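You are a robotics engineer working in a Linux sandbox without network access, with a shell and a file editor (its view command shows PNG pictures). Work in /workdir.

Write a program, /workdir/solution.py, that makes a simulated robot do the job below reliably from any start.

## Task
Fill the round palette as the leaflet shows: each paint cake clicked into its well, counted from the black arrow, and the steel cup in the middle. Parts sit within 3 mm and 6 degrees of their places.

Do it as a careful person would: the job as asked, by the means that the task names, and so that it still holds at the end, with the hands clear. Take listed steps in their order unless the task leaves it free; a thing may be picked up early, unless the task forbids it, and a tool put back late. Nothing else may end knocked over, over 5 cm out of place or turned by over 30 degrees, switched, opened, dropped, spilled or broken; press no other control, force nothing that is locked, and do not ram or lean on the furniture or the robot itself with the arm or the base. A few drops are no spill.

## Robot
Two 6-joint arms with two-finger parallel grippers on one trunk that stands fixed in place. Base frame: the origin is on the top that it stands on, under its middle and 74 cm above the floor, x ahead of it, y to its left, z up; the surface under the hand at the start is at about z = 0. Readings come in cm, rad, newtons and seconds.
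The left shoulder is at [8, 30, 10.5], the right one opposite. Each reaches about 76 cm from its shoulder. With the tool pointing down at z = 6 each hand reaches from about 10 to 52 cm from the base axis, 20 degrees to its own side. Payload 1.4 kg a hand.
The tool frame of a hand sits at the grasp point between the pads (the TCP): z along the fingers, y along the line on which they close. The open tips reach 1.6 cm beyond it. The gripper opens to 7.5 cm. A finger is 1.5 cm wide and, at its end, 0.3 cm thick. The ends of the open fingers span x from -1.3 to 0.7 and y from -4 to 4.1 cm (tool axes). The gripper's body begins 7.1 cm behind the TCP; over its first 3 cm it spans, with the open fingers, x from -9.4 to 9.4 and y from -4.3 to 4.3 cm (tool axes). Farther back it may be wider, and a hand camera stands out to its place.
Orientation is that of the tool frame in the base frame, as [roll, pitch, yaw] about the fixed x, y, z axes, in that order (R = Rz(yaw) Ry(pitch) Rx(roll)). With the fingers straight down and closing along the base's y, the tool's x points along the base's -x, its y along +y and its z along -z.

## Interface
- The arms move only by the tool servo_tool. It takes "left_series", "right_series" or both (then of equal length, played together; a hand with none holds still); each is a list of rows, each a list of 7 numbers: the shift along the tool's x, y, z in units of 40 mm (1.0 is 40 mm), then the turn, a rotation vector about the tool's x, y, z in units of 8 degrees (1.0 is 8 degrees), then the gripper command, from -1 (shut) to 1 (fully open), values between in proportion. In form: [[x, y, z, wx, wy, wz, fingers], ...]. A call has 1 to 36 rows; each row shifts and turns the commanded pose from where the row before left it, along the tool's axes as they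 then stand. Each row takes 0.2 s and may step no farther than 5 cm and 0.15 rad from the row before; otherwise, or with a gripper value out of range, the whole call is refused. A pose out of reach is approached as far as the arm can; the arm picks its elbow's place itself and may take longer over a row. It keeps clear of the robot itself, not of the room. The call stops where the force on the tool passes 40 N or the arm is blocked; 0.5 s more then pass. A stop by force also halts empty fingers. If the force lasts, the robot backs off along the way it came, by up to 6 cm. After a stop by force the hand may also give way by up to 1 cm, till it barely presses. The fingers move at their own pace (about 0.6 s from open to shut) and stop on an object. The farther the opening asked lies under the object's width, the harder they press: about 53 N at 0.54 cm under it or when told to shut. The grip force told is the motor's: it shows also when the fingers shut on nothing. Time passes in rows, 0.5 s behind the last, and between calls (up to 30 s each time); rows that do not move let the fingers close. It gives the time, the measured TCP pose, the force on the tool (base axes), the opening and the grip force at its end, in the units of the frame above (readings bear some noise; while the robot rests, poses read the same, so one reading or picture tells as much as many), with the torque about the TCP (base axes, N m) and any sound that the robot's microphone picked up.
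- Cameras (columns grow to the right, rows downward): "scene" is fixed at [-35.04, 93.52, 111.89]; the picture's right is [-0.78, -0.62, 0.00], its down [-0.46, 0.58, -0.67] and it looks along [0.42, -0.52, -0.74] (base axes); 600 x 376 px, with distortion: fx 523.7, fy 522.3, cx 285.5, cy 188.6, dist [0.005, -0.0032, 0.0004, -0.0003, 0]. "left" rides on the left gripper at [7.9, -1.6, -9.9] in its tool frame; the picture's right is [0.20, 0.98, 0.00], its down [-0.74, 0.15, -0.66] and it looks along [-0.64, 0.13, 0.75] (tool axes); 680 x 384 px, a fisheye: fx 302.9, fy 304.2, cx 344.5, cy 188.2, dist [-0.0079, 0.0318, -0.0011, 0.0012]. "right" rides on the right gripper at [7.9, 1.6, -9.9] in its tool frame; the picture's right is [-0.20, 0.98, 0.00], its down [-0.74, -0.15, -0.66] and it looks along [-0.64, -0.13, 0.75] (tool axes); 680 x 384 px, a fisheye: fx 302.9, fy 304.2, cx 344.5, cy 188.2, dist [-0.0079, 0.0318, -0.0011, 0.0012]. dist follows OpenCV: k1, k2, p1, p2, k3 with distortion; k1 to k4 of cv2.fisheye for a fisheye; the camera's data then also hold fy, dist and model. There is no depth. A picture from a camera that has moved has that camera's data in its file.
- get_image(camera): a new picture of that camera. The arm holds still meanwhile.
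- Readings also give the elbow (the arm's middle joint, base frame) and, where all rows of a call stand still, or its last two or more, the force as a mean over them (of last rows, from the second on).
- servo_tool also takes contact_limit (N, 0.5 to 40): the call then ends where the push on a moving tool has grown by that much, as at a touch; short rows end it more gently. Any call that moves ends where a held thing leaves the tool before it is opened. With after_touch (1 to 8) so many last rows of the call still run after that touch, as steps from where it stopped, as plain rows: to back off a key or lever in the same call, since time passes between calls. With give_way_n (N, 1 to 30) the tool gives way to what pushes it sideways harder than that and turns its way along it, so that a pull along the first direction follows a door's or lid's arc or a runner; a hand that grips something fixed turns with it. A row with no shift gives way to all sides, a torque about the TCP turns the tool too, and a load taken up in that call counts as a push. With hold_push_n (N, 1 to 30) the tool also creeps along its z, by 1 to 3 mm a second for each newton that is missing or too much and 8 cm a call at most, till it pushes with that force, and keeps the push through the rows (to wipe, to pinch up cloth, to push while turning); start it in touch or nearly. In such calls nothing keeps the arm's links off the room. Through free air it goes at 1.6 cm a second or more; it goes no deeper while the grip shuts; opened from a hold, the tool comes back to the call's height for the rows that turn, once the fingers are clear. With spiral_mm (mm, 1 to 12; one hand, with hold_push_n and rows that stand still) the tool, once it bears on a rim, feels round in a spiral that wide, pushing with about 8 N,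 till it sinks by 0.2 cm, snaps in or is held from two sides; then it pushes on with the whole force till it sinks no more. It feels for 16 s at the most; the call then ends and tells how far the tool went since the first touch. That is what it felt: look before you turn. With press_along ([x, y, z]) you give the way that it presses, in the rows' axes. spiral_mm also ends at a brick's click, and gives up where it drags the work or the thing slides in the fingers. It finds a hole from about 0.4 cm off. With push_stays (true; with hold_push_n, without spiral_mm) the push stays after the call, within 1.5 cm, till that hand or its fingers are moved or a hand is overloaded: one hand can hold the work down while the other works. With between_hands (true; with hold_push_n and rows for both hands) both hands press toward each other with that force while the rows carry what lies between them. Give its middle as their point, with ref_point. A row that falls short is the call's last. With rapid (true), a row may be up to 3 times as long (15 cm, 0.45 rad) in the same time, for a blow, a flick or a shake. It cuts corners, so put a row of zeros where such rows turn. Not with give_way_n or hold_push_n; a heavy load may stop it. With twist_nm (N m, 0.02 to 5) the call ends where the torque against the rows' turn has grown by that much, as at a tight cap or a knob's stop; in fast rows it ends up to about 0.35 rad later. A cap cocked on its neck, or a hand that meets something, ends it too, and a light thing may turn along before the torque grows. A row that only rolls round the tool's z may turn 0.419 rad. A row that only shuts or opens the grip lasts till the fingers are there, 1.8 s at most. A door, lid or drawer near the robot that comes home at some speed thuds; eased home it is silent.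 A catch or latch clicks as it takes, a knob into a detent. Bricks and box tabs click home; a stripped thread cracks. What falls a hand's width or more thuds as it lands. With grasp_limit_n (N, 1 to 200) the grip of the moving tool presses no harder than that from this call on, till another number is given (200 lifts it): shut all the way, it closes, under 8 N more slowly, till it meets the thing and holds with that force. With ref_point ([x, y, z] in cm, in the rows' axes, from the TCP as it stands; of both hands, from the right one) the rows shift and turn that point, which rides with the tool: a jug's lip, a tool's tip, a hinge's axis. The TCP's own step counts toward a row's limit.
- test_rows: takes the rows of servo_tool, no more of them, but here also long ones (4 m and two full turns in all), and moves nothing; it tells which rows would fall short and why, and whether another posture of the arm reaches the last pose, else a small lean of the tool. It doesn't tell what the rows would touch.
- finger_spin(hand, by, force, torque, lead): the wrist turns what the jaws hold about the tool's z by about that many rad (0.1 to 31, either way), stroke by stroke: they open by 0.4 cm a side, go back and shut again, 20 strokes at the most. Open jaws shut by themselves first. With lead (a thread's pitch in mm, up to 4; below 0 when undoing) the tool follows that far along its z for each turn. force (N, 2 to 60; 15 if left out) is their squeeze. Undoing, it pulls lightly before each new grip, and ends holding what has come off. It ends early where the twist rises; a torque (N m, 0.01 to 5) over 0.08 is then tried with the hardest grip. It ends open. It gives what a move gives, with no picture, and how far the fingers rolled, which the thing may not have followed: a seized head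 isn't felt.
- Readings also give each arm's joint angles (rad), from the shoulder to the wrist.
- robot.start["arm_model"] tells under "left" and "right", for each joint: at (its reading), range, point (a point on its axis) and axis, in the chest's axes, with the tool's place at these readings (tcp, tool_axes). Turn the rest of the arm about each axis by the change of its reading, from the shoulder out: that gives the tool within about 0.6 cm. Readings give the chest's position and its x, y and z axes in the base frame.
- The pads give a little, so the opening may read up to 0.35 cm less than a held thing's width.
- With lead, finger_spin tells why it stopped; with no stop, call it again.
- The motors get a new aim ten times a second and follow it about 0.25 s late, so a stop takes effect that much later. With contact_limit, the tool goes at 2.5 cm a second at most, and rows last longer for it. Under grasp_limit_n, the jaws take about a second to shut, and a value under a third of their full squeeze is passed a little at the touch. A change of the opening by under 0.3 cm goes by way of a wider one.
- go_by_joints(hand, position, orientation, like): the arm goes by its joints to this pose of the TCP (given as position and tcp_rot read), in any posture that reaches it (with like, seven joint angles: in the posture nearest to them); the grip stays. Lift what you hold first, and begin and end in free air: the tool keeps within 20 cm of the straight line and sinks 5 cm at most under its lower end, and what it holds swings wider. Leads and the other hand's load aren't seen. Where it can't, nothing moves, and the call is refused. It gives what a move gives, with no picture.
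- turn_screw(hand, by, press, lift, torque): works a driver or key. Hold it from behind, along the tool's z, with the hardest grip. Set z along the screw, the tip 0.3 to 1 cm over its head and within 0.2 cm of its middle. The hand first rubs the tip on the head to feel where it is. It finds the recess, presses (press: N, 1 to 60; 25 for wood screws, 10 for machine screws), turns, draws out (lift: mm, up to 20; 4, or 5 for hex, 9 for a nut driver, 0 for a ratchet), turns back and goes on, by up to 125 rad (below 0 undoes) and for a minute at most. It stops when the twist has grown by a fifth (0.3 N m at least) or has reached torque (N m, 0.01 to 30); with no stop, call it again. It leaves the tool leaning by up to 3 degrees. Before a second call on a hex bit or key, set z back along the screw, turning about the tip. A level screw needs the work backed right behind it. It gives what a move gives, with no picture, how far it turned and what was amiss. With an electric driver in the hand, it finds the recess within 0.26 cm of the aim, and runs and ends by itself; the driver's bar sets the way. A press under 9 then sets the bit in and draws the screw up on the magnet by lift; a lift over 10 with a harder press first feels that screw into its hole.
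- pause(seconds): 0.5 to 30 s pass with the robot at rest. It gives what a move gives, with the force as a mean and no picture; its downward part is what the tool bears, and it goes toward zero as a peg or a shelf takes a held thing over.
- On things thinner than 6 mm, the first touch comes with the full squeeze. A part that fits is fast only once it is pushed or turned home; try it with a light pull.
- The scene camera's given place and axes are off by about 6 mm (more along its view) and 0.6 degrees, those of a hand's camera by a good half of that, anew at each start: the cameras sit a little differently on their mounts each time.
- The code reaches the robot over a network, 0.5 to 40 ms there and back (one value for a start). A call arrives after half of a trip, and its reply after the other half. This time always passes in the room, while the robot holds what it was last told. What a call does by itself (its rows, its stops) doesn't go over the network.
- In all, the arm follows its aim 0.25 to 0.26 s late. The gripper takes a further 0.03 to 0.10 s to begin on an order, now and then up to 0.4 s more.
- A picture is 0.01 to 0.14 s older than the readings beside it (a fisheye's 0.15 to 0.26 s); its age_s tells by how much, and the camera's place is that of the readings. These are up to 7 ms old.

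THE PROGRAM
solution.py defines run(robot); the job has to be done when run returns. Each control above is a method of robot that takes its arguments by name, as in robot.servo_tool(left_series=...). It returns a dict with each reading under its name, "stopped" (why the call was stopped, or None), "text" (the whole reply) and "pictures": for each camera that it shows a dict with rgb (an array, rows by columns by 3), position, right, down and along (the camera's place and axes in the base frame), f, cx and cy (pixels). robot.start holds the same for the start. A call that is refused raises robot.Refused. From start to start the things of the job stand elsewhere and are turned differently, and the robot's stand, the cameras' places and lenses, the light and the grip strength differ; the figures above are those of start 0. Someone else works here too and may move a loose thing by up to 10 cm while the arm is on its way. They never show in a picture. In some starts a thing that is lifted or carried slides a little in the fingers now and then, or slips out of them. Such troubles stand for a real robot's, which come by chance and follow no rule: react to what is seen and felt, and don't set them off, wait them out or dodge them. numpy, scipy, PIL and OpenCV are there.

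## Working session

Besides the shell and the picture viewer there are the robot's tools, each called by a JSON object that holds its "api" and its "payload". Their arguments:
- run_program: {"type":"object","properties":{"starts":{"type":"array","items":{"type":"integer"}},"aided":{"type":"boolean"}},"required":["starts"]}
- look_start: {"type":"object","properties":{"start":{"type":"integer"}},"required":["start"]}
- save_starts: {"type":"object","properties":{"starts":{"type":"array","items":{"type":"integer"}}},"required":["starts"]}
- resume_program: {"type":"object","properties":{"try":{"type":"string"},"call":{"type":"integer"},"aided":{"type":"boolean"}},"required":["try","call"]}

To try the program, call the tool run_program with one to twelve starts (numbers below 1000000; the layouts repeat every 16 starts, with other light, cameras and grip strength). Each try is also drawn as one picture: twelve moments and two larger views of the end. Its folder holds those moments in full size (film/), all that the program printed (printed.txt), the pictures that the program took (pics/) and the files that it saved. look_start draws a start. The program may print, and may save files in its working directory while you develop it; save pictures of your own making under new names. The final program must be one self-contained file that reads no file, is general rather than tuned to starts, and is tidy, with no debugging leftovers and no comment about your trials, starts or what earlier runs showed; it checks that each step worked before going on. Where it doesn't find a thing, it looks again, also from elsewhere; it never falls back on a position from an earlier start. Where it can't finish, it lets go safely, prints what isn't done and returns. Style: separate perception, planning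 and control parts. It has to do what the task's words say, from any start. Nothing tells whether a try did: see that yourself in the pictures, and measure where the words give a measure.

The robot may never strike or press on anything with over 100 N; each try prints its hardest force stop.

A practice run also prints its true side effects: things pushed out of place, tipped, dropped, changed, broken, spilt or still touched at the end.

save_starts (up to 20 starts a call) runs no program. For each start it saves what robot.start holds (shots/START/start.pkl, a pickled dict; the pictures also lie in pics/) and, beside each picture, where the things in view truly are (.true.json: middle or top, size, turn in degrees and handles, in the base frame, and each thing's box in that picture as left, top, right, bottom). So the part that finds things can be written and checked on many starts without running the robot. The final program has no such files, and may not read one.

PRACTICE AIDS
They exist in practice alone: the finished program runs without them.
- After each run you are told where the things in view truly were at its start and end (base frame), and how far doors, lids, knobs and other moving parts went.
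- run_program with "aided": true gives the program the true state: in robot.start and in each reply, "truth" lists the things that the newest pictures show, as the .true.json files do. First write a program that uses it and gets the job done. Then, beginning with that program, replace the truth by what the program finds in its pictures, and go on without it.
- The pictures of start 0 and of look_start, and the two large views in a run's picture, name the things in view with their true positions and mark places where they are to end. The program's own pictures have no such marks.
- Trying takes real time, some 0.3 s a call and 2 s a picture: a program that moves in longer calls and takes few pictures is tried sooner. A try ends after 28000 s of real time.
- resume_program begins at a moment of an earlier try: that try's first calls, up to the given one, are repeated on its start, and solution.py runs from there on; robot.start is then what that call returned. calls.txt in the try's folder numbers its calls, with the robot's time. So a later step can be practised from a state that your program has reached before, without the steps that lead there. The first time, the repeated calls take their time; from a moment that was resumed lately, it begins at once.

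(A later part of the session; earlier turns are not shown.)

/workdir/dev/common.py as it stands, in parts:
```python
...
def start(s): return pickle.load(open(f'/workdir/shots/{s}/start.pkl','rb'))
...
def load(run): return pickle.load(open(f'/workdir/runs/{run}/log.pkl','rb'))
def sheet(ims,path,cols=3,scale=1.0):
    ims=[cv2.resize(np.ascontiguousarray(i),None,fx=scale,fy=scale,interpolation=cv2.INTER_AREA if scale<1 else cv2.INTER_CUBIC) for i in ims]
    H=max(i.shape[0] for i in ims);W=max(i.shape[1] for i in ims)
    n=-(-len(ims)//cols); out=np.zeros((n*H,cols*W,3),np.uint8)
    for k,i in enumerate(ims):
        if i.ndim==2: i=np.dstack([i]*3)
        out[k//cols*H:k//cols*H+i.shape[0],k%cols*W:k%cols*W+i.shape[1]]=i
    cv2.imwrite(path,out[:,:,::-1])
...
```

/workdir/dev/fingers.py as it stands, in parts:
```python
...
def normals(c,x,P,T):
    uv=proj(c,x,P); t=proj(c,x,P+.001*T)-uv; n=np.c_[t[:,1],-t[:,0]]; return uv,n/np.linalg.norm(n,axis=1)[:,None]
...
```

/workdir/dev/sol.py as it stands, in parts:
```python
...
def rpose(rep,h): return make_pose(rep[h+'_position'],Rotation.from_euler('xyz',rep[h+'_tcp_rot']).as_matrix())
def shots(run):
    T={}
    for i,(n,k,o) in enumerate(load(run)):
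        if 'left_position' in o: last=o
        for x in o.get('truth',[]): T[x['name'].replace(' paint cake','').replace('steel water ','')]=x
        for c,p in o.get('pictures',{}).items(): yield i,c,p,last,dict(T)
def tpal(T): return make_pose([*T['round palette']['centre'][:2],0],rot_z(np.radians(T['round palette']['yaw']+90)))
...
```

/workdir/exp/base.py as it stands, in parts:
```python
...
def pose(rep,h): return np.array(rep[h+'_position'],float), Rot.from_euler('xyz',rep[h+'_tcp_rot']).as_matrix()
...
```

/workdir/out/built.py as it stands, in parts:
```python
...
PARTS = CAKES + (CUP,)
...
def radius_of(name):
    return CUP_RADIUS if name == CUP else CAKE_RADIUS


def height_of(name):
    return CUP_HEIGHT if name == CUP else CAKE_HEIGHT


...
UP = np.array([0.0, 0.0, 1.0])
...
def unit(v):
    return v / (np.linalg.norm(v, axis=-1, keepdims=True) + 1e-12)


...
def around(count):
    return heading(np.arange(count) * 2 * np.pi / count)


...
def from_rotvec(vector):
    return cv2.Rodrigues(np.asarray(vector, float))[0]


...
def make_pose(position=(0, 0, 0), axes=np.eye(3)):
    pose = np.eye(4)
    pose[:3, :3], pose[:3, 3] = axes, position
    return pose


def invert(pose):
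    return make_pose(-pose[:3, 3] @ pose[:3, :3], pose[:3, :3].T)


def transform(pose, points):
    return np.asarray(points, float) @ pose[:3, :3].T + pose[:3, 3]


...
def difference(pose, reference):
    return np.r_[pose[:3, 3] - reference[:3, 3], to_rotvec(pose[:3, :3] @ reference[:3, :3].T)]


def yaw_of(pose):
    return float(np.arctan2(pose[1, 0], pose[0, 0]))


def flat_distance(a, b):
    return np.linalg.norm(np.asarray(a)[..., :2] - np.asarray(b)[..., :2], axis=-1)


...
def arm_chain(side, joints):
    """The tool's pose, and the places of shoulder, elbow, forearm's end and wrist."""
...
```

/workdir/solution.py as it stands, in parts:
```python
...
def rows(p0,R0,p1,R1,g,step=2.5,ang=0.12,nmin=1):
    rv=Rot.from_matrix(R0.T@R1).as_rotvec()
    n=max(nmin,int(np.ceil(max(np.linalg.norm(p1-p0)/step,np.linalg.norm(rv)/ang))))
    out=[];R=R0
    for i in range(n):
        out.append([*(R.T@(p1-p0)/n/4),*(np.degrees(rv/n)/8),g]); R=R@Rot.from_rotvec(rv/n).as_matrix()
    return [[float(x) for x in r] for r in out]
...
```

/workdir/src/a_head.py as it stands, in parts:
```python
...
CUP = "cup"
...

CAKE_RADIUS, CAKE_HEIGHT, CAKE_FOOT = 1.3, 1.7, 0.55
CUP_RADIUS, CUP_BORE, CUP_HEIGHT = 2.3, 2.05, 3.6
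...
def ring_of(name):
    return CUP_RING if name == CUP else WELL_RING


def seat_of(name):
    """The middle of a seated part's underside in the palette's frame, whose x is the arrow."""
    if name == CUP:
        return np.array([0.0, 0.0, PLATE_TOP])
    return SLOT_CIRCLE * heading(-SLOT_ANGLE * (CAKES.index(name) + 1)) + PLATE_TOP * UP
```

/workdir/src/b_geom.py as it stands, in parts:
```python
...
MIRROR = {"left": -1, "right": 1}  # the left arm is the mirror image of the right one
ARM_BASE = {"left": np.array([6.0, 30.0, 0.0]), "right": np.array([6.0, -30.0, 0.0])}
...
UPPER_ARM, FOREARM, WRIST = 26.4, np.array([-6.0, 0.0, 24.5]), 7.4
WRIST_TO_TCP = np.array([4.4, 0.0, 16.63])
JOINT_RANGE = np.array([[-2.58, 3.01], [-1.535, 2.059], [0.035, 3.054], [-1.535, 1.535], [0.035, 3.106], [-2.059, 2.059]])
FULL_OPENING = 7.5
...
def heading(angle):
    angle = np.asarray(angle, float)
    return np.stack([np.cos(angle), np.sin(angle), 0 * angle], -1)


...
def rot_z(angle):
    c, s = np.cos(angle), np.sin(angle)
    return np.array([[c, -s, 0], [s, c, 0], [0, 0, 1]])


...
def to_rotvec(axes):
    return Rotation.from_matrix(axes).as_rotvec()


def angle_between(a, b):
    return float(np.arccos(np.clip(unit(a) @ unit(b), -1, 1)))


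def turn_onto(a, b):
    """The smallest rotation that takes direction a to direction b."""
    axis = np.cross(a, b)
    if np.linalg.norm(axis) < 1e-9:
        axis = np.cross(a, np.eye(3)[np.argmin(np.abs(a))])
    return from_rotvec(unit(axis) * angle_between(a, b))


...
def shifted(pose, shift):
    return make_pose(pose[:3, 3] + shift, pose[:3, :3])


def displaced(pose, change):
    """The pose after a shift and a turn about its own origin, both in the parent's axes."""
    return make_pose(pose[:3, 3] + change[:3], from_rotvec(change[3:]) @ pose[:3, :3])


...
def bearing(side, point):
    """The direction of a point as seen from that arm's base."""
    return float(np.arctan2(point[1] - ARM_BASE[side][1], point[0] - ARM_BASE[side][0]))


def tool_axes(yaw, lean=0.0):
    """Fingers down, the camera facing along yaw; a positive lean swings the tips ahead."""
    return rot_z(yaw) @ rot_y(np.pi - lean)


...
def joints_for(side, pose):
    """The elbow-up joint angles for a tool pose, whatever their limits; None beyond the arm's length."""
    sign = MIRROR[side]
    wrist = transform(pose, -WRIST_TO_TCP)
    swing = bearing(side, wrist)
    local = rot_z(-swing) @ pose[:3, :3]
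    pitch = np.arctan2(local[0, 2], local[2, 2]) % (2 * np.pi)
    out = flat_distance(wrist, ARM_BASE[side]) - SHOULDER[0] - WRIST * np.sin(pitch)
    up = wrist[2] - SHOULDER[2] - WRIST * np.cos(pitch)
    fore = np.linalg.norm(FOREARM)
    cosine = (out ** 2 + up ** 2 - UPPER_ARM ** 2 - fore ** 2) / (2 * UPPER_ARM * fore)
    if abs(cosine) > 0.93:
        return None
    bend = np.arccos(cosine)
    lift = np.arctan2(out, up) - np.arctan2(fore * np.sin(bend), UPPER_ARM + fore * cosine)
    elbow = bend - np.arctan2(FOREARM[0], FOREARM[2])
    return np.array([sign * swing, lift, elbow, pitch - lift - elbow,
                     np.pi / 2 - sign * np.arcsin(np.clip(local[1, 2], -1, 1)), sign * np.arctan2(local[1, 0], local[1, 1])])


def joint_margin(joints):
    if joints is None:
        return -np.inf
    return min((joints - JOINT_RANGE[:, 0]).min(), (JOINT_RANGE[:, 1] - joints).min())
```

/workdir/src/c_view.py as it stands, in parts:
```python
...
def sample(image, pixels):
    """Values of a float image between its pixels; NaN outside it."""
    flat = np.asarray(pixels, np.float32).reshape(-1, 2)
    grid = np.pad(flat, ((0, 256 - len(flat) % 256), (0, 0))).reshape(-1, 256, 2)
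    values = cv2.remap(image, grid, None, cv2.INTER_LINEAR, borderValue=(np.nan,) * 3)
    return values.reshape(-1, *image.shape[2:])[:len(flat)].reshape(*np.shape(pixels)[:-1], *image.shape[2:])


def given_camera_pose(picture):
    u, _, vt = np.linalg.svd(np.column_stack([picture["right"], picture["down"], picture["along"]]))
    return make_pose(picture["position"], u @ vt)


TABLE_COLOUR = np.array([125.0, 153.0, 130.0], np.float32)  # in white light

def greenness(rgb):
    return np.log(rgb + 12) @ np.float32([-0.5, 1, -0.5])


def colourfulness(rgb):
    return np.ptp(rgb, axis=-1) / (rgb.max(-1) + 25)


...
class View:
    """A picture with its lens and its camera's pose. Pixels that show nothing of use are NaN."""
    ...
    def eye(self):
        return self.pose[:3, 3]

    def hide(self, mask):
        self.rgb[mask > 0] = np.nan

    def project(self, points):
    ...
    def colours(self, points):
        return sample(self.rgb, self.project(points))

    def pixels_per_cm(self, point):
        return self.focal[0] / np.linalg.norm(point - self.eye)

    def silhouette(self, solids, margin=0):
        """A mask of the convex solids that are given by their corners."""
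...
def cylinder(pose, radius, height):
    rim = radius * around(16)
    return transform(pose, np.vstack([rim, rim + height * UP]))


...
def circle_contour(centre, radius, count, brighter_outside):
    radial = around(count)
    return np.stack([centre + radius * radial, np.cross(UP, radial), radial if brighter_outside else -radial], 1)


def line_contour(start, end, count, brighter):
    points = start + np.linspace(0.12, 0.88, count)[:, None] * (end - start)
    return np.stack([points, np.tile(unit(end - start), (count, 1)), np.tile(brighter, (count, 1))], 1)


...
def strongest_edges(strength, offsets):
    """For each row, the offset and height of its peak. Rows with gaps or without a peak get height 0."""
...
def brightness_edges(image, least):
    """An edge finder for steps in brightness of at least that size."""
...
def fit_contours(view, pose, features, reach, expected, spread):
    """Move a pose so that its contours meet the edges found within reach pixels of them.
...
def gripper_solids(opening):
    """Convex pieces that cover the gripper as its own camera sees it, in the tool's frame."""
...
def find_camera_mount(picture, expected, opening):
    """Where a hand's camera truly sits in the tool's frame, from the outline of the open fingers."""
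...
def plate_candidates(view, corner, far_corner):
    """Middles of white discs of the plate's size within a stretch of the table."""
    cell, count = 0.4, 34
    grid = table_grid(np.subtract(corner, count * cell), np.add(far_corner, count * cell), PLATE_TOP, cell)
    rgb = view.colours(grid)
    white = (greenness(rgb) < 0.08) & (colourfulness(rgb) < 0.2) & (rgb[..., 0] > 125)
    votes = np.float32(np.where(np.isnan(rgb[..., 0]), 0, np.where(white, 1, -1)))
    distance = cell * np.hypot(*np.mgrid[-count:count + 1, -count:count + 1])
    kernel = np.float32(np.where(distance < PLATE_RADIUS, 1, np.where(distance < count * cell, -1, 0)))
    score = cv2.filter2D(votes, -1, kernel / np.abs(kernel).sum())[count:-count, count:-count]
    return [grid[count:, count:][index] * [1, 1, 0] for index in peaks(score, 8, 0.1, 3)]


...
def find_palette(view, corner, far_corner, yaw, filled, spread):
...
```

```bash
cd /workdir; sed -i 's/TABLE_COLOUR = np.array(\[125.0, 153.0, 130.0\]/TABLE_COLOUR = np.array([137.0, 153.0, 133.0]/; s/rgb\[..., 0\] > 125/rgb[..., 0] > 135/' src/c_view.py; cat > dev/t_cal.py <<'E'
from sol import *
from scipy.optimize import least_squares
data=pickle.load(open('out/cal.pkl','rb'))
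def load_t(side,q):
    def U(q):
        T,P=arm_chain(side,q); return (1.2*(P[0]+P[1])/2+.9*(P[1]+P[2])/2+.45*P[2]+.4*P[3]+.7*transform(T,[-3.5,0,-10]))[2]*.0981
    return np.array([(U(q+1e-4*e)-U(q))/1e-4 for e in np.eye(6)])
def jac(side,q):
    T=arm_chain(side,q)[0]; return np.column_stack([difference(arm_chain(side,q+1e-4*e)[0],T)/1e-4 for e in np.eye(6)])
for key in sorted({d[:2] for d in data}):
    D=[d for d in data if d[:2]==key]; side=key[1]
    G=[load_t(side,d[2]) for d in D]; Fr=[jac(side,d[2]).T@np.r_[np.array(d[6])/100,d[7]] for d in D]
    def res(x,mode):
        out=[]
        for d,g,fr in zip(D,G,Fr):
            _,_,q,tool,pf,tp,_,_=d
            dq=x[:6].copy()
            if mode>=1: dq-=g*np.r_[0,x[6:9],x[8],x[8]]
            if mode>=2: dq+=fr*np.r_[[x[12]]*3,[x[13]]*3]
            true=tool@invert(arm_chain(side,q)[0])@arm_chain(side,q+dq)[0]@make_pose(axes=from_rotvec(x[9:12]))
            e=difference(true,tp@invert(pf)@tool); out.append(np.r_[e[:3],np.degrees(e[3:])])
        return np.array(out)
    print(key,len(D),'raw rms',np.sqrt((res(np.zeros(14),0)**2).mean(0)))
    for mode in (0,1,2):
        r=least_squares(lambda x:np.r_[(res(x,mode)/[.1,.1,.1,.3,.3,.3]).ravel(),x[:6]/.05,x[6:9]/.02,x[9:12]/.005,x[12:]/.05],np.zeros(14),loss='soft_l1')
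        e=res(r.x,mode); print('  ',mode,'rms',1.48*np.median(abs(e),0),'max',abs(e).max(0),'dq',np.degrees(r.x[:6]),np.degrees(r.x[6:]))
print(np.array(G)[:5],np.array(Fr)[:5])
E
python3 dev/t_cal.py
```

```text
('003_start2', 'right') 12 raw rms [0.19 0.45 0.13 0.8  1.72 4.3 ]
   0 rms [0.11 0.07 0.1  0.11 0.22 0.16] max [0.23 0.24 0.21 0.83 1.23 0.49] dq [-0.96  0.55 -0.44  1.41 -0.39  3.37] [-0.   -0.    0.    0.02  0.12  0.03  0.    0.  ]
   1 rms [0.07 0.07 0.08 0.12 0.19 0.16] max [0.14 0.24 0.2  0.43 0.77 0.48] dq [-0.94  0.52 -0.02  1.49 -0.35  3.36] [ 0.01 -0.1   1.47 -0.03  0.09  0.06  0.    0.  ]
   2 rms [0.06 0.08 0.06 0.12 0.19 0.16] max [0.1  0.2  0.14 0.49 0.84 0.49] dq [-0.95  0.88 -0.36  1.5  -0.37  3.33] [-0.04 -0.04  1.38 -0.01  0.09  0.08  0.05 -0.02]
('004_start10', 'left') 18 raw rms [0.18 0.21 0.14 1.34 0.8  0.6 ]
   0 rms [0.08 0.11 0.1  0.25 0.09 0.24] max [0.25 0.2  0.31 0.65 0.42 0.36] dq [ 0.18  0.28 -0.08  0.22  1.36  0.75] [-0.    0.    0.   -0.18  0.06  0.19  0.    0.  ]
   1 rms [0.07 0.09 0.1  0.21 0.12 0.23] max [0.14 0.22 0.24 0.56 0.4  0.35] dq [0.2  0.39 1.64 0.16 1.39 0.77] [-0.01 -0.35  1.01 -0.15  0.08  0.2   0.    0.  ]
   2 rms [0.09 0.09 0.11 0.19 0.11 0.22] max [0.14 0.22 0.25 0.56 0.39 0.33] dq [0.21 0.55 1.31 0.14 1.38 0.72] [-0.04 -0.29  0.99 -0.17  0.09  0.15  0.05 -0.03]
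('004_start10', 'right') 16 raw rms [0.17 0.48 0.34 0.51 1.37 1.52]
   0 rms [0.14 0.08 0.18 0.24 0.11 0.23] max [0.26 0.14 0.28 0.65 0.42 0.62] dq [-0.73  0.17  0.45  0.57 -0.78  1.16] [ 0.   -0.   -0.   -0.12 -0.16 -0.24  0.    0.  ]
   1 rms [0.09 0.07 0.19 0.19 0.08 0.22] max [0.24 0.17 0.23 0.53 0.31 0.6 ] dq [-0.75 -0.47  0.11  0.44 -0.85  1.11] [ 0.07  0.08  0.8  -0.03 -0.13 -0.22  0.    0.  ]
   2 rms [0.08 0.06 0.16 0.2  0.11 0.21] max [0.25 0.18 0.22 0.54 0.33 0.57] dq [-0.76 -0.48 -0.08  0.41 -0.88  1.06] [ 0.08  0.11  0.87 -0.   -0.14 -0.18 -0.04  0.11]
('004_start3', 'left') 17 raw rms [0.31 0.38 0.2  1.38 2.43 0.59]
   0 rms [0.12 0.06 0.03 0.14 0.1  0.13] max [0.26 0.14 0.12 0.58 0.37 0.38] dq [ 1.22  0.07 -0.42 -0.64  2.63  0.36] [ 0.    0.    0.   -0.21  0.1   0.04  0.    0.  ]
   1 rms [0.1  0.06 0.02 0.11 0.06 0.13] max [0.29 0.14 0.1  0.44 0.11 0.38] dq [ 1.22  0.06  0.58 -0.76  2.62  0.37] [ 0.   -0.2   0.83 -0.2   0.11  0.05  0.    0.  ]
   2 rms [0.09 0.06 0.03 0.1  0.06 0.14] max [0.29 0.14 0.07 0.44 0.12 0.37] dq [ 1.22  0.05  0.7  -0.76  2.63  0.38] [ 0.   -0.22  0.84 -0.19  0.11  0.05 -0.01  0.02]
('004_start3', 'right') 17 raw rms [0.33 1.33 0.36 3.1  2.61 3.34]
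   0 rms [0.15 0.35 0.24 0.29 0.43 0.19] max [0.61 0.78 0.38 0.46 0.85 0.26] dq [-1.53  1.57 -1.22  3.3   0.83  1.93] [ 0.    0.    0.   -0.2   0.16 -0.09  0.    0.  ]
   1 rms [0.15 0.29 0.1  0.23 0.28 0.15] max [0.39 1.09 0.23 0.73 0.62 0.25] dq [-1.55  2.94 -3.28  3.46  0.77  1.92] [-0.15  0.33  1.37 -0.16  0.03 -0.11  0.    0.  ]
   2 rms [0.18 0.28 0.1  0.24 0.27 0.18] max [0.39 1.09 0.27 0.72 0.59 0.29] dq [-1.56  2.59 -2.5   3.45  0.76  1.92] [-0.1   0.17  1.47 -0.15  0.03 -0.11 -0.07  0.03]
('004_start8', 'left') 17 raw rms [0.2  0.8  0.22 0.59 2.82 2.5 ]
   0 rms [0.29 0.2  0.14 0.45 0.49 0.28] max [0.54 0.87 0.35 1.44 0.68 0.52] dq [ 1.93 -0.29  0.31 -1.77  1.76 -0.71] [ 0.   -0.    0.   -0.09 -0.14  0.22  0.    0.  ]
   1 rms [0.27 0.2  0.16 0.51 0.35 0.26] max [0.51 0.81 0.27 1.39 0.75 0.52] dq [ 1.94 -0.75  2.91 -1.93  1.79 -0.71] [ 0.07 -0.5   0.94 -0.09 -0.08  0.22  0.    0.  ]
   2 rms [0.21 0.18 0.16 0.36 0.46 0.25] max [0.52 0.84 0.27 1.41 0.64 0.55] dq [ 1.96 -0.8   3.17 -1.85  1.77 -0.71] [ 0.08 -0.55  0.74 -0.12 -0.11  0.21 -0.   -0.16]
('004_start8', 'right') 11 raw rms [0.11 0.41 0.12 0.32 2.2  1.3 ]
   0 rms [0.14 0.07 0.12 0.15 0.2  0.24] max [0.18 0.18 0.17 0.46 0.42 0.24] dq [ 1.19 -0.04 -0.17 -0.69  1.87 -0.28] [ 0.    0.    0.   -0.13 -0.29 -0.03  0.    0.  ]
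   1 rms [0.15 0.07 0.09 0.07 0.12 0.24] max [0.18 0.14 0.11 0.34 0.33 0.25] dq [ 1.15 -0.89 -0.19 -0.78  1.76 -0.33] [ 0.1   0.01  0.67 -0.01 -0.27 -0.03  0.    0.  ]
   2 rms [0.15 0.08 0.03 0.07 0.1  0.24] max [0.17 0.16 0.12 0.31 0.36 0.24] dq [ 1.15 -1.01 -0.98 -0.8   1.76 -0.34] [ 0.12  0.18  0.64 -0.01 -0.27 -0.03 -0.06  0.04]
[[ 0.   -8.93 -5.28 -0.34 -0.03  0.  ]
 [ 0.   -9.55 -4.9   0.04 -0.06  0.01]
 [ 0.   -6.34 -4.81  0.14 -0.06 -0.  ]
 [ 0.   -4.99 -5.18 -0.24 -0.03  0.01]
 [ 0.   -7.32 -4.97 -0.02 -0.03  0.  ]] [[ 0.26  1.16  2.42  1.66 -0.04  0.11]
 [ 0.05  0.8   1.92  1.53  0.1   0.09]
 [ 0.3  -0.56 -0.91 -0.32 -0.33  0.08]
 [-0.01  0.46  0.73  0.31 -0.03  0.03]
 [-0.22  0.47  1.52  1.11  0.2  -0.09]]
```

```bash
cd /workdir; cat >> dev/sol.py <<'E'
def true_views(run):
    """hand views with the camera pose taken from the palette fit and the palette's true pose"""
    mount={}
    for i,c,p,rep,T in shots(run):
        if c=='scene': continue
        tool=rpose(rep,c)
        if c not in mount: mount[c]=find_camera_mount(p,invert(tool)@given_camera_pose(p),rep[c+'_grip_width']).pose
        v=View(p,tool@mount[c]); v.hide(v.silhouette([transform(tool,s) for s in gripper_solids(rep[c+'_grip_width'])],2))
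        tp=tpal(T); r=find_palette(v,(15,-35),(45,35),yaw_of(tp),[],[2,2,.7,.05,.05,.1])
        if r is None or r[0].support<.55 or r[0].seen<250 or flat_distance(r[0].pose[:3,3],tp[:3,3])>4: continue
        v.pose=tp@invert(r[0].pose)@v.pose; v.tool=v.pose@invert(mount[c])
        yield i,c,v,T
def tpart(T,n): return make_pose([*T[n]['centre'][:2],T[n]['foot_top_z'][0]])
E
cat > dev/t_col.py <<'E'
from sol import *
cols={n:[] for n in PARTS}; crops={n:[] for n in PARTS}; board=[]
for run in ('003_start2','004_start3','004_start8','004_start10'):
    for i,c,v,T in true_views(run):
        for b in ('first cake board','second cake board'):
            P=np.array(T[b]['centre']); 
            if np.linalg.norm(P-v.eye)<35: board.append(v.colours(P))
        for n in PARTS:
            if n not in T: continue
            P=tpart(T,n)[:3,3]; d=np.linalg.norm(P-v.eye); top=v.colours(P+height_of(n)*UP+around(8)*.5)
            if d>36 or np.isnan(v.colours(cylinder(tpart(T,n),radius_of(n)+.2,height_of(n)))).any(): continue
            side=v.colours(P+unit((v.eye-P)*[1,1,0])*1.3+1.1*UP)
            cols[n].append(np.r_[np.median(top,0),side])
            u=v.project(P+height_of(n)/2*UP); k=110/(v.pixels_per_cm(P)*radius_of(n)*3.4)
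            crops[n].append((d,cv2.warpAffine(np.nan_to_num(v.rgb).clip(0,255).astype(np.uint8),np.array([[-k,0,55+k*u[0]],[0,-k,55+k*u[1]]]),(110,110),flags=cv2.INTER_CUBIC)))
ims=[]
for n in PARTS:
    C=np.array(cols[n]); print(n,len(C),np.median(C,0).round(),np.percentile(C[:,:3],[5,95],axis=0).round().ravel())
    cs=sorted(crops[n],key=lambda x:x[0]); cs=[cs[int(j)] for j in np.linspace(0,len(cs)*.7,14)]; ims+=[c[1] for c in cs]
print('board',np.nanpercentile(board,[5,50,95],axis=0))
sheet(ims,'out/a.png',14)
E
python3 dev/t_col.py
```

```text
yellow 33 [223. 187.  36. 132. 114.  25.] [199. 168.  31. 275. 236.  56.]
orange 24 [228. 123.  51. 100.  50.  19.] [201. 103.  43. 254. 139.  64.]
red 21 [211.  62.  52.  99.  32.  26.] [196.  58.  48. 241.  71.  59.]
pink 24 [229. 116. 158. 118.  56.  77.] [184.  90. 125. 246. 142. 185.]
purple 29 [120.  67. 144.  61.  38.  80.] [103.  57. 123. 140.  77. 169.]
blue 9 [ 57.  83. 166.  40.  56. 111.] [ 50.  73. 150.  67.  96. 190.]
teal 25 [ 52. 140. 138.  22.  60.  56.] [ 37. 100.  98.  64. 168. 166.]
green 25 [ 86. 155.  58.  47.  91.  35.] [ 74. 137.  49. 104. 185.  71.]
brown 19 [129.  79.  55.  57.  36.  26.] [105.  66.  46. 142.  88.  61.]
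black 12 [61. 57. 58. 44. 44. 45.] [56. 53. 53. 69. 65. 65.]
white 32 [231. 227. 217.  99.  99.  92.] [218. 212. 201. 248. 248. 242.]
cup 29 [80. 79. 79. 74. 76. 75.] [63. 63. 62. 91. 88. 87.]
board [[ 79.7   81.77  81.21]
 [ 95.87  95.99  96.19]
 [116.08 116.36 116.32]]
```

View /workdir/out/a.png

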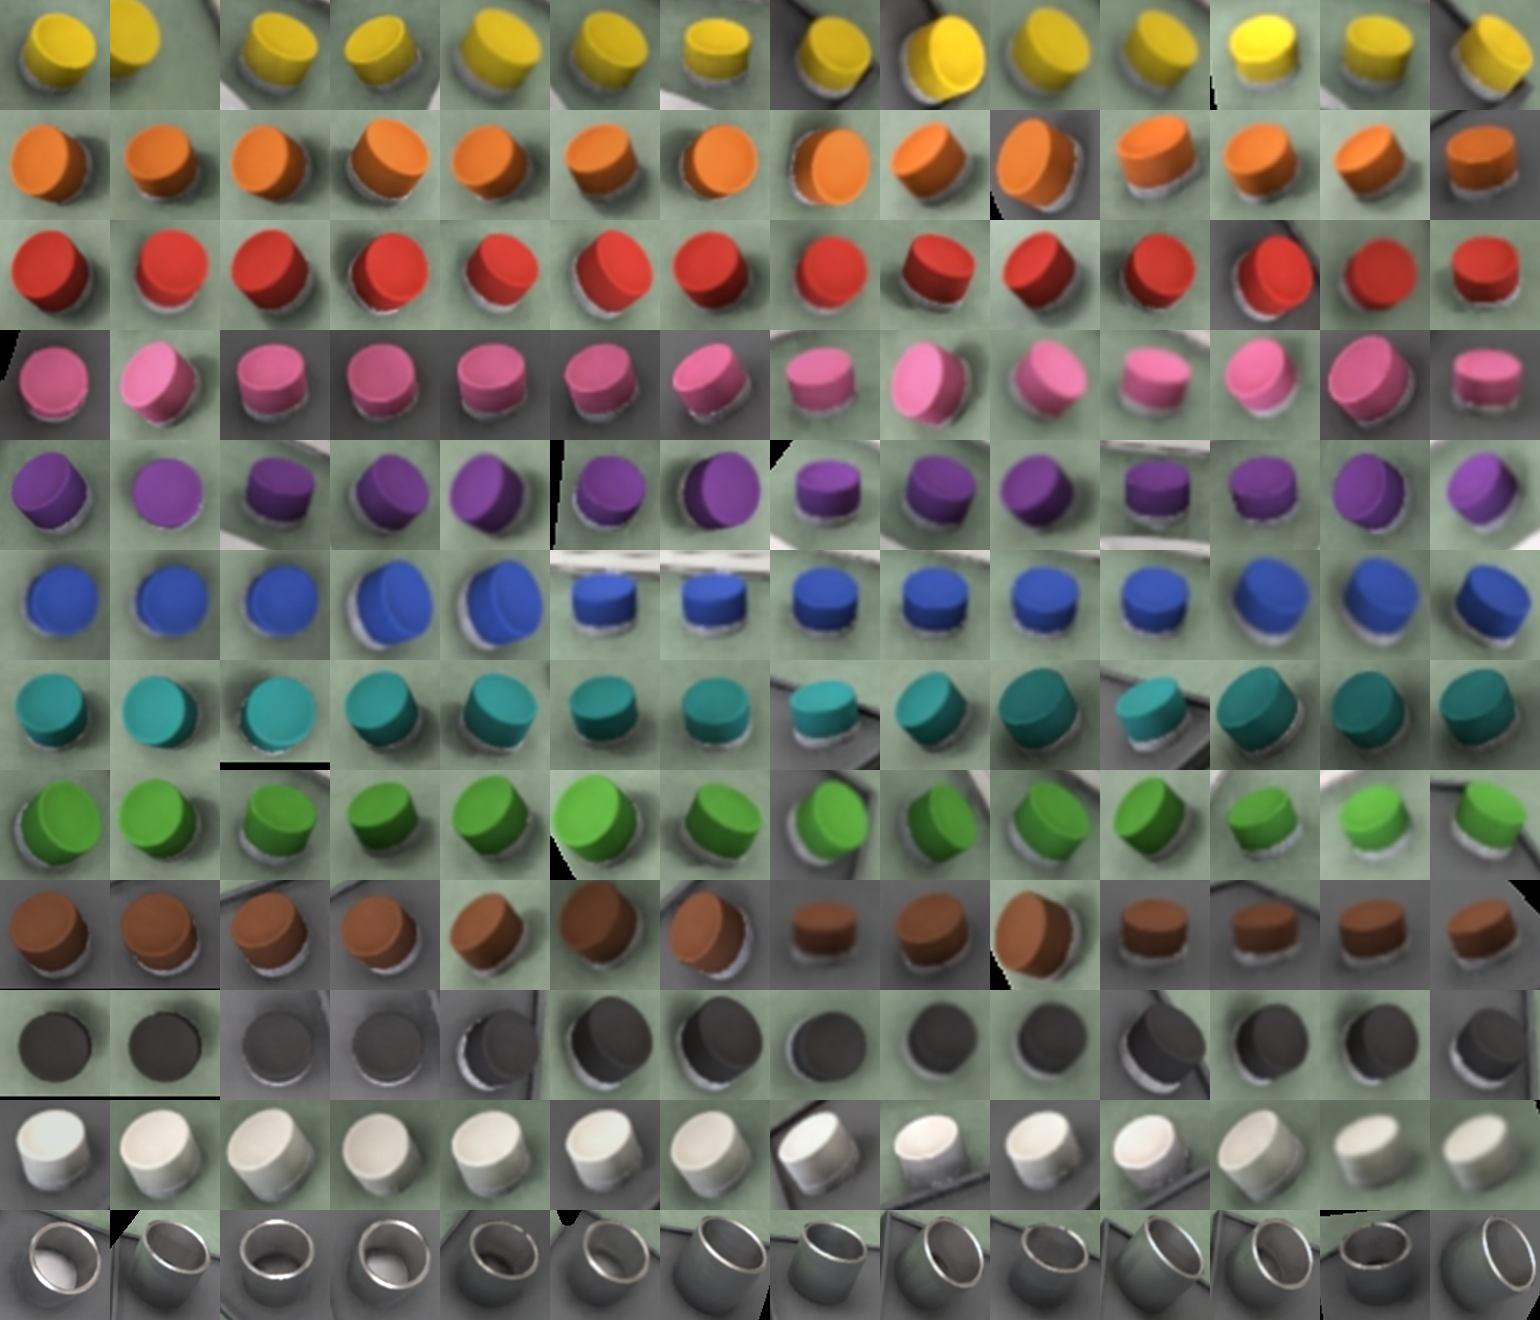

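```bash
cd /workdir; python3 - <<'E'
p='src/b_geom.py'; s=open(p).read()
s=s.replace('''whatever their limits; None beyond the arm's length."""''','''whatever their limits."""''')
s=s.replace('''    cosine = (out ** 2 + up ** 2 - UPPER_ARM ** 2 - fore ** 2) / (2 * UPPER_ARM * fore)
    if abs(cosine) > 0.93:
        return None
''','''    cosine = np.clip((out ** 2 + up ** 2 - UPPER_ARM ** 2 - fore ** 2) / (2 * UPPER_ARM * fore), -1, 1)
''')
s=s.replace('''    if joints is None:
        return -np.inf
''','').replace('[0.035, 3.054]','[0.6, 3.054]')
open(p,'w').write(s)
p='src/a_head.py'; s=open(p).read()
s=s.replace('CAKE_RADIUS, CAKE_HEIGHT, CAKE_FOOT = 1.3, 1.7, 0.55','CAKE_RADIUS, CAKE_HEIGHT = 1.3, 1.7\nPAINT_RADIUS, PAINT_BASE = 1.25, 0.5  # the coloured part of a cake stands on a grey foot')
open(p,'w').write(s)
E
cat > src/d_parts.py <<'E'
# ======================================================================
# Perception: cakes and cup
# ======================================================================

PAINTS = {"yellow": (223, 187, 36), "orange": (228, 123, 51), "red": (211, 62, 52), "pink": (229, 116, 158),
          "purple": (120, 67, 144), "blue": (57, 83, 166), "teal": (52, 140, 138), "green": (86, 155, 58),
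          "brown": (129, 79, 55), "black": (61, 57, 58), "white": (231, 227, 217)}


def likeness(rgb, name):
    """How much (0 to 1) each pixel looks like that cake, in light or shade."""
    if name == "black":
        return np.clip((110 - rgb.max(-1)) / 55, 0, 1) * np.clip(3 - 10 * colourfulness(rgb), 0, 1)
    if name == "white":
        return np.clip((rgb.min(-1) - 90) / 130, 0, 1) * np.clip(1.4 - 10 * np.abs(greenness(rgb)), 0, 1)
    grey = unit(np.ones(3, np.float32))
    tint, wanted = unit(rgb + 4) - grey, unit(np.float32(PAINTS[name]) + 4) - grey
    share = tint @ wanted / (wanted @ wanted)
    stray = np.linalg.norm(tint - share[..., None] * wanted, axis=-1)
    return np.clip(share, 0, 1) * np.exp(-(stray / 0.16) ** 2)


def colour_edges(rgb, least):
    """An edge finder for steps of any kind in colour or brightness."""
    def find(pixels, normals, reach):
        offsets = np.arange(-reach - 1, reach + 1.01, 0.5)
        profile = sample(rgb, pixels[:, None] + offsets[:, None] * normals[:, None])
        offset, height, whole = strongest_edges(np.linalg.norm(profile[:, 2:] - profile[:, :-2], axis=2), offsets[1:-1])
        return offset, np.clip(height / least - 0.5, 0, 1), whole
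    return find


def cylinder_edges(eye, radius, base, top):
    """A cylinder seen from eye: its outline, brighter inside, and the crease around the end that shows."""
    upper, lower = (circle_contour(z * UP, radius, 40, False) for z in (top, base))
    facing = ((eye - upper[:, 0]) * upper[:, 2]).sum(1) < 0
    upper[facing, 2], lower[facing, 2] = -UP, UP
    toward = np.arctan2(eye[1], eye[0])
    aside = np.arccos(min(radius / max(np.hypot(eye[0], eye[1]), 1e-6), 1))
    count = int(5 * (top - base) / radius * np.sin(angle_between(eye, UP)) + 0.5)
    outline = [line_contour(radius * side + base * UP, radius * side + top * UP, count, -side)
               for side in heading([toward - aside, toward + aside])]
    crease = [upper[:0]]
    for rim, end_shows in ((upper, eye[2] > top), (lower, eye[2] < base)):
        outline.append(rim[facing != end_shows])
        crease.append(rim[facing & end_shows])
    return np.vstack(outline), np.vstack(crease)


def fit_cake(view, name, pose, spread, reach, expected=None):
    expected = pose if expected is None else expected
    alike, any_edge = brightness_edges(likeness(view.rgb, name), 0.05), colour_edges(view.rgb, 6)
    scale = view.pixels_per_cm(pose[:3, 3])
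    fit = Fit(pose)
    for pixels in (reach * scale, reach * scale / 2, 0.15 * scale):
        outline, _ = cylinder_edges(transform(invert(fit.pose), view.eye), PAINT_RADIUS, PAINT_BASE, CAKE_HEIGHT)
        fit = fit_contours(view, fit.pose, [(outline, alike)], max(pixels, 2), expected, spread)
    for pixels in (2.5, 1.5):
        edges = np.vstack(cylinder_edges(transform(invert(fit.pose), view.eye), PAINT_RADIUS, PAINT_BASE, CAKE_HEIGHT))
        fit = fit_contours(view, fit.pose, [(edges, any_edge)], pixels, expected, spread)
    return fit


def fit_cup(view, pose, spread, reach, expected=None):
    expected = pose if expected is None else expected
    rim = np.vstack([circle_contour(CUP_HEIGHT * UP, CUP_BORE, 40, True), circle_contour(CUP_HEIGHT * UP, CUP_RADIUS, 40, False)])
    edges = brightness_edges(np.log(view.rgb[..., 0] + 30), 0.04)
    scale = view.pixels_per_cm(pose[:3, 3])
    fit = Fit(pose)
    for pixels in (reach * scale, reach * scale / 2, 0.15 * scale, 1.5):
        fit = fit_contours(view, fit.pose, [(rim, edges)], max(pixels, 1.5), expected, spread)
    return fit


def fit_part(view, name, pose, spread, reach, expected=None):
    return fit_cup(view, pose, spread, reach, expected) if name == CUP else fit_cake(view, name, pose, spread, reach, expected)


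E
cat > src/e_cal.py <<'E'
# ======================================================================
# Perception: where the hands and cameras truly are
# ======================================================================


class Calibration:
    """A Kalman filter over the joints' offsets, the scene camera's error and the palette's place.

    Every picture of the palette tells its pose relative to a camera, and so ties these together.
    """

    SLICES = {"left": slice(0, 6), "right": slice(6, 12), "scene": slice(12, 18), "palette": slice(18, 21)}
    WRIST_SAG = 0.02

    def __init__(self, scene_pose):
        self.scene_pose = scene_pose
        self.mounts = {}
        self.state = np.zeros(21)
        self.cover = np.diag(np.square([0.025, 0.015, 0.015, 0.03, 0.03, 0.035] * 2 + [0.8] * 3 + [0.011] * 3 + [50, 50, 3]))
        self.sightings = {"left": 0, "right": 0, "scene": 0}

    def joint_errors(self, side, joints, state):
        return state[self.SLICES[side]] + np.eye(6)[3] * self.WRIST_SAG * np.sin(joints[1:4].sum())

    def true_tool(self, side, reading, state=None):
        joints = joints_for(side, reading)
        return arm_chain(side, joints + self.joint_errors(side, joints, self.state if state is None else state))[0]

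    def reading_for(self, side, tool):
        joints = joints_for(side, tool)
        return arm_chain(side, joints - self.joint_errors(side, joints, self.state))[0]

    def camera(self, name, reading, state=None):
        state = self.state if state is None else state
        if name == "scene":
            return displaced(self.scene_pose, state[self.SLICES["scene"]])
        return self.true_tool(name, reading, state) @ self.mounts[name]

    def palette(self, state=None):
        x, y, yaw = (self.state if state is None else state)[self.SLICES["palette"]]
        return make_pose([x, y, 0], rot_z(yaw))

    def relocate_palette(self, pose):
        part = self.SLICES["palette"]
        self.state[part] = pose[0, 3], pose[1, 3], yaw_of(pose)
        self.cover[part, :] = self.cover[:, part] = 0
        self.cover[part, part] = np.diag(np.square([10, 10, 0.5]))

    def update(self, name, reading, seen):
        """Take in the palette's pose as seen from the camera's present estimate."""
        relative = invert(self.camera(name, reading)) @ seen
        self.cover[self.SLICES["palette"], self.SLICES["palette"]] += np.diag(np.square([0.05, 0.05, 0.003]))
        noise = np.diag(np.square([0.25, 0.25, 0.6, 0.03, 0.03, 0.015] if name == "scene" else [0.22] * 3 + [0.007] * 3))

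        def miss(state):
            return difference(self.camera(name, reading, state) @ relative, self.palette(state))

        state = self.state
        for _ in range(2):
            now = miss(state)
            slope = np.column_stack([(miss(state + 1e-4 * axis) - now) / 1e-4 for axis in np.eye(len(state))])
            gain = self.cover @ slope.T @ np.linalg.inv(slope @ self.cover @ slope.T + noise)
            state = self.state - gain @ (now + slope @ (self.state - state))
        self.state, self.cover = state, self.cover - gain @ slope @ self.cover
        self.sightings[name] += 1


E
cat > exp/e3.py <<'E'
import pickle
class Rec:
    def __init__(s, robot):
        s.r=robot; s.log=[('start',{},robot.start)]; s.start=robot.start; s.Refused=robot.Refused; s.last=robot.start; s.T={}
        s.see(robot.start)
    def see(s,o):
        for x in o.get('truth',[]): s.T[x['name'].replace(' paint cake','').replace('steel water ','')]=x
    def __getattr__(s,n):
        f=getattr(s.r,n)
        def g(**k):
            out=f(**k); s.log.append((n,k,out)); s.see(out)
            if 'left_position' in out: s.last=out
            return out
        return g
def run(robot):
    np.set_printoptions(precision=2,suppress=True,linewidth=190)
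    r=Rec(robot); out=open('out.txt','w'); P=lambda *a: print(len(r.log),*a,file=out,flush=True)
    rd=lambda h: make_pose(r.last[h+'_position'],Rotation.from_euler('xyz',r.last[h+'_tcp_rot']).as_matrix())
    cal=Calibration(given_camera_pose(r.start['pictures']['scene']))
    for h in MIRROR: cal.mounts[h]=find_camera_mount(r.start['pictures'][h],invert(rd(h))@given_camera_pose(r.start['pictures'][h]),7.5).pose
    T=r.T; cal.relocate_palette(make_pose([*T['round palette']['centre'][:2],0],rot_z(np.radians(T['round palette']['yaw']+90))))
    tool=lambda h: cal.true_tool(h,rd(h)); filled=[]
    def go(h,goals,w,step=3.5,**k):
        a=rd(h); rows=[]
        for g in goals:
            b=cal.reading_for(h,g); d=difference(b,a); n=int(np.ceil(max(np.linalg.norm(d[:3])/step,np.linalg.norm(d[3:])/.13,1)))
            prev=a
            for i in range(1,n+1):
                c=displaced(a,d*i/n); s=invert(prev)@c; rows.append([*(s[:3,3]/4),*(np.degrees(to_rotvec(s[:3,:3]))/8),w/3.75-1]); prev=c
            a=b
        return r.servo_tool(**{h+'_series':np.array(rows).tolist()},**k)
    def still(h,w,n,**k): return r.servo_tool(**{h+'_series':[[0,0,0,0,0,0,w/3.75-1]]*n},**k)
    def look(h):
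        p=r.get_image(camera=h)['pictures'][h]; v=View(p,cal.camera(h,rd(h))); v.tool=tool(h)
        v.hide(v.silhouette([transform(v.tool,s) for s in gripper_solids(r.last[h+'_grip_width'])],2)); return v
    def pal(v,h,upd=True):
        c=cal.palette(); f,cl=find_palette(v,c[:2,3]-12,c[:2,3]+12,yaw_of(c),filled,[2,2,.7,.05,.05,.1]); d=difference(f.pose,c)
        P(' pal',d[:3],np.degrees(d[3:]),f.seen,round(f.support,2)); rel=invert(v.tool)@f.pose
        if upd and f.support>.5:
            if np.linalg.norm(d[:3])>3: cal.relocate_palette(f.pose)
            cal.update(h,rd(h),f.pose)
        return tool(h)@rel
    def say(tag,h,rep):
        P(tag,'t',rep['t'],tool(h)[:3,3],'F',rep[h+'_ft_force'],'w',rep[h+'_grip_width'],rep[h+'_finger_force'],rep['stopped'],[l for l in rep['text'].split('\n') if not l.startswith(('left','right','chest','t:'))])
    def tr(n):
        tp=make_pose([*T['round palette']['centre'][:2],0],rot_z(np.radians(T['round palette']['yaw']+90)))
        P('  truth',n,np.array(T[n]['centre'])-transform(tp,seat_of(n)),T[n]['tilt'],T[n]['foot_top_z'],'pal',T['round palette']['centre'],T['round palette']['yaw'])
    try:
        h='right'; c=cal.palette()[:3,3]
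        go('left',[make_pose([24,45,12],tool_axes(.7))],7.5)
        for dy,dz,p in ((0,10,(0,0,0)),(-.6,7,(0,0,0))):
            go(h,[make_pose(c+p+dz*UP,tool_axes(bearing(h,c)+dy))],7.5); pal(look(h),h)
        r.get_image(camera='scene')
        todo=[n for n in PARTS if n in T and 17<flat_distance(T[n]['centre'],ARM_BASE[h])<46]; P(todo)
        for i,n in enumerate(todo):
            part=make_pose([*T[n]['centre'][:2],T[n]['foot_top_z'][0]]); R=tool_axes(bearing(h,part[:3,3]),.18); w=7.5 if n==CUP else 5
            tip=np.array([.15,0,1.35]); hz=1.6 if n==CUP else .85
            gp=lambda part,up: make_pose(part[:3,3]+(hz+up)*UP-R@tip,R)
            P('=====',n); go(h,[shifted(tool(h),(8-tool(h)[2,3])*UP),gp(part,6),gp(part,3)],w)
            v=look(h); part=make_pose([*T[n]['centre'][:2],T[n]['foot_top_z'][0]]); f=fit_part(v,n,part,[1,1,.5,.005,.005,.005],1.); P(' part',f.pose[:3,3]-part[:3,3],f.seen,f.support)
            if f.support<.4: continue
            say('down',h,go(h,[gp(f.pose,0)],w,step=1)); go(h,[gp(f.pose,0)],w)
            v=look(h); f2=fit_part(v,n,f.pose,[1,1,.5,.005,.005,.005],.5); P(' part2',f2.pose[:3,3]-f.pose[:3,3],f2.seen,f2.support)
            say('shut',h,still(h,0,4)); held=invert(tool(h))@f2.pose; P(' held',held[:3,3],held[:3,2]); held[1,3]=0
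            seat=transform(cal.palette(),seat_of(n)); R2=tool_axes(bearing(h,seat),.18)
            say('carry',h,go(h,[gp(f.pose,5),make_pose(seat+4*UP-R2@held[:3,3],R2),make_pose(seat+1.8*UP-R2@held[:3,3],R2)],0))
            off=[(0,0,0),(0,0,0),(0,0,0),(.2,0,0),(0,.2,0),(0,0,0),(0,0,0),(0,0,0),(0,0,0),(0,0,0)][i]
            for it in range(2):
                v=look(h); tr(n); f=fit_part(v,n,v.tool@held,[.4,.4,.4,.05,.05,.001],.5); held=invert(v.tool)@f.pose; P(' held',held[:3,3],held[:3,2],f.seen,round(f.support,2))
                v.hide(v.silhouette([cylinder(f.pose,radius_of(n),height_of(n))],2)); pp=pal(v,h)
                P(' rel',transform(invert(pp),(tool(h)@held)[:3,3])-seat_of(n),(invert(pp)@tool(h)@held)[:3,2])
                R3=turn_onto((tool(h)@held)[:3,2],pp[:3,2])@tool(h)[:3,:3]; seat=transform(pp,seat_of(n))+off
                up=ring_of(n)[2]-1.2+.3; goal=lambda z: make_pose(seat+z*UP-R3@held[:3,3],R3)
                go(h,[goal(up)],0,step=.5)
                for k in range(3):
                    e=seat+up*UP-(tool(h)@held)[:3,3]; P('  err',e)
                    if np.hypot(*e[:2])<.04: break
                    go(h,[shifted(tool(h),e*[1,1,0])],0)
            def st(tag,rep): say(tag,h,rep); P('   at',(tool(h)@held)[:3,3]-seat+off)
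            if i==0:
                for z in range(8): st('step',go(h,[shifted(rdt:=tool(h),-.2*UP)],0))
            elif i==1: st('push',still(h,0,10,hold_push_n=20,press_along=(-UP@tool(h)[:3,:3]).tolist()))
            else: st('spiral',still(h,0,5,hold_push_n=20,spiral_mm=4,press_along=(-UP@tool(h)[:3,:3]).tolist()))
            look(h); tr(n)
            w=2*radius_of(n)+.9; st('open',still(h,w,3)); st('up',go(h,[shifted(tool(h),3*UP)],w,step=1)); look(h); tr(n); filled.append(n)
    finally: pickle.dump(r.log,open('log.pkl','wb'))
E
cat src/*.py exp/e3.py > solution.py
```

```text
(no output)
```

{"api": "run_program", "payload": {"starts": [6,13], "aided": true}}

```text
start 6: the program ran to its end; ended at 229 s after 164 calls; force stops 0; side effects: none; picture: runs/005_start6/film.png
truly, at the start (base frame, cm): round palette middle [31.5, -11.0, 1.0], turned -90.0 degrees; steel water cup middle [37.1, -32.9, 2.4], turned -32.0 degrees; yellow paint cake middle [15.9, -4.9, 0.9], turned 90.0 degrees; orange paint cake middle [45.3, 6.2, 0.9], turned 47.0 degrees; red paint cake middle [14.0, -38.2, 0.9], turned -35.0 degrees; pink paint cake middle [55.9, 16.5, 0.9], turned 125.0 degrees; purple paint cake middle [25.6, 13.2, 1.5], turned 61.0 degrees; blue paint cake middle [36.4, -47.7, 0.9], turned 151.0 degrees; teal paint cake middle [48.0, 14.2, 0.9], turned 25.0 degrees; green paint cake middle [45.7, -9.4, 0.9], turned 142.0 degrees; brown paint cake middle [29.4, 8.3, 1.5], turned 38.0 degrees; black paint cake middle [44.3, -39.7, 0.9], turned -102.0 degrees; white paint cake middle [12.4, 7.4, 0.9], turned 74.0 degrees; second cake board middle [31.5, -33.0, 0.5], turned -90.0 degrees; first cake board middle [31.5,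 11.0, 0.5], turned -90.0 degrees; colour wheel leaflet middle [59.3, -15.4, 13.3], turned -90.0 degrees
truly, at the end (base frame, cm): round palette middle [31.6, -11.1, 1.0], turned -89.0 degrees; steel water cup middle [31.6, -11.2, 3.0], turned 10.0 degrees; yellow paint cake middle [38.6, -15.0, 2.2], turned 47.0 degrees; orange paint cake middle [45.3, 6.2, 0.9], turned 47.0 degrees; red paint cake middle [14.0, -38.2, 0.9], turned -35.0 degrees; pink paint cake middle [55.9, 16.5, 0.9], turned 125.0 degrees; purple paint cake middle [25.6, 13.2, 1.5], turned 61.0 degrees; blue paint cake middle [23.6, -11.2, 2.2], turned -123.0 degrees; teal paint cake middle [48.0, 14.2, 0.9], turned 25.0 degrees; green paint cake middle [27.5, -4.2, 2.2], turned 178.0 degrees; brown paint cake middle [31.5, -3.1, 2.2], turned 26.0 degrees; black paint cake middle [35.5, -4.1, 2.2], turned -39.0 degrees; white paint cake middle [38.5, -7.0, 2.2], turned 28.0 degrees; second cake board middle [31.5, -33.0, 0.5], turned -90.0 degrees; first cake board middle [31.5, 11.0, 0.5], turned -90.0 degrees; colour wheel leaflet middle [59.8, -15.4, 13.3], turned -91.0 degrees

start 13: the program ran to its end; ended at 193 s after 147 calls; force stops 0; side effects: none; picture: runs/005_start13/film.png
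truly, at the start (base frame, cm): round palette middle [31.5, -11.0, 1.0], turned -90.0 degrees; steel water cup middle [36.0, -48.3, 1.8], turned 20.0 degrees; yellow paint cake middle [15.9, -34.6, 0.9], turned -173.0 degrees; orange paint cake middle [17.0, 24.4, 0.9], turned 177.0 degrees; red paint cake middle [27.6, -49.7, 0.9], turned -7.0 degrees; pink paint cake middle [30.8, 9.2, 1.5], turned -172.0 degrees; purple paint cake middle [44.9, 4.3, 0.9], turned -135.0 degrees; blue paint cake middle [45.1, -27.3, 0.9], turned 32.0 degrees; teal paint cake middle [24.7, 5.6, 1.5], turned 116.0 degrees; green paint cake middle [9.7, -14.4, 0.9], turned -93.0 degrees; brown paint cake middle [17.4, -14.4, 0.9], turned -131.0 degrees; black paint cake middle [45.0, -12.0, 0.9], turned -177.0 degrees; white paint cake middle [10.9, -4.0, 0.9], turned -173.0 degrees; second cake board middle [31.5, -33.0, 0.5], turned -90.0 degrees; first cake board middle [31.5, 11.0, 0.5], turned -90.0 degrees; colour wheel leaflet middle [58.4, -6.1, 13.3], turned -90.0 degrees
truly, at the end (base frame, cm): round palette middle [31.6, -11.3, 1.0], turned -89.0 degrees; steel water cup middle [31.6, -11.3, 3.0], turned 90.0 degrees; yellow paint cake middle [15.9, -34.6, 0.9], turned -173.0 degrees; orange paint cake middle [17.0, 24.4, 0.9], turned 177.0 degrees; red paint cake middle [31.7, -19.2, 2.2], turned 65.0 degrees; pink paint cake middle [30.8, 9.2, 1.5], turned -172.0 degrees; purple paint cake middle [44.9, 4.3, 0.9], turned -135.0 degrees; blue paint cake middle [23.6, -11.4, 2.4], turned 79.0 degrees; teal paint cake middle [24.6, -7.4, 2.2], turned 113.0 degrees; green paint cake middle [9.7, -14.4, 0.9], turned -93.0 degrees; brown paint cake middle [31.4, -3.2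, 2.2], turned -134.0 degrees; black paint cake middle [35.4, -4.2, 2.2], turned -158.0 degrees; white paint cake middle [10.9, -4.0, 0.9], turned -173.0 degrees; second cake board middle [31.5, -33.0, 0.5], turned -90.0 degrees; first cake board middle [31.5, 11.0, 0.5], turned -90.0 degrees; colour wheel leaflet middle [59.1, -6.0, 13.3], turned -89.0 degrees
```

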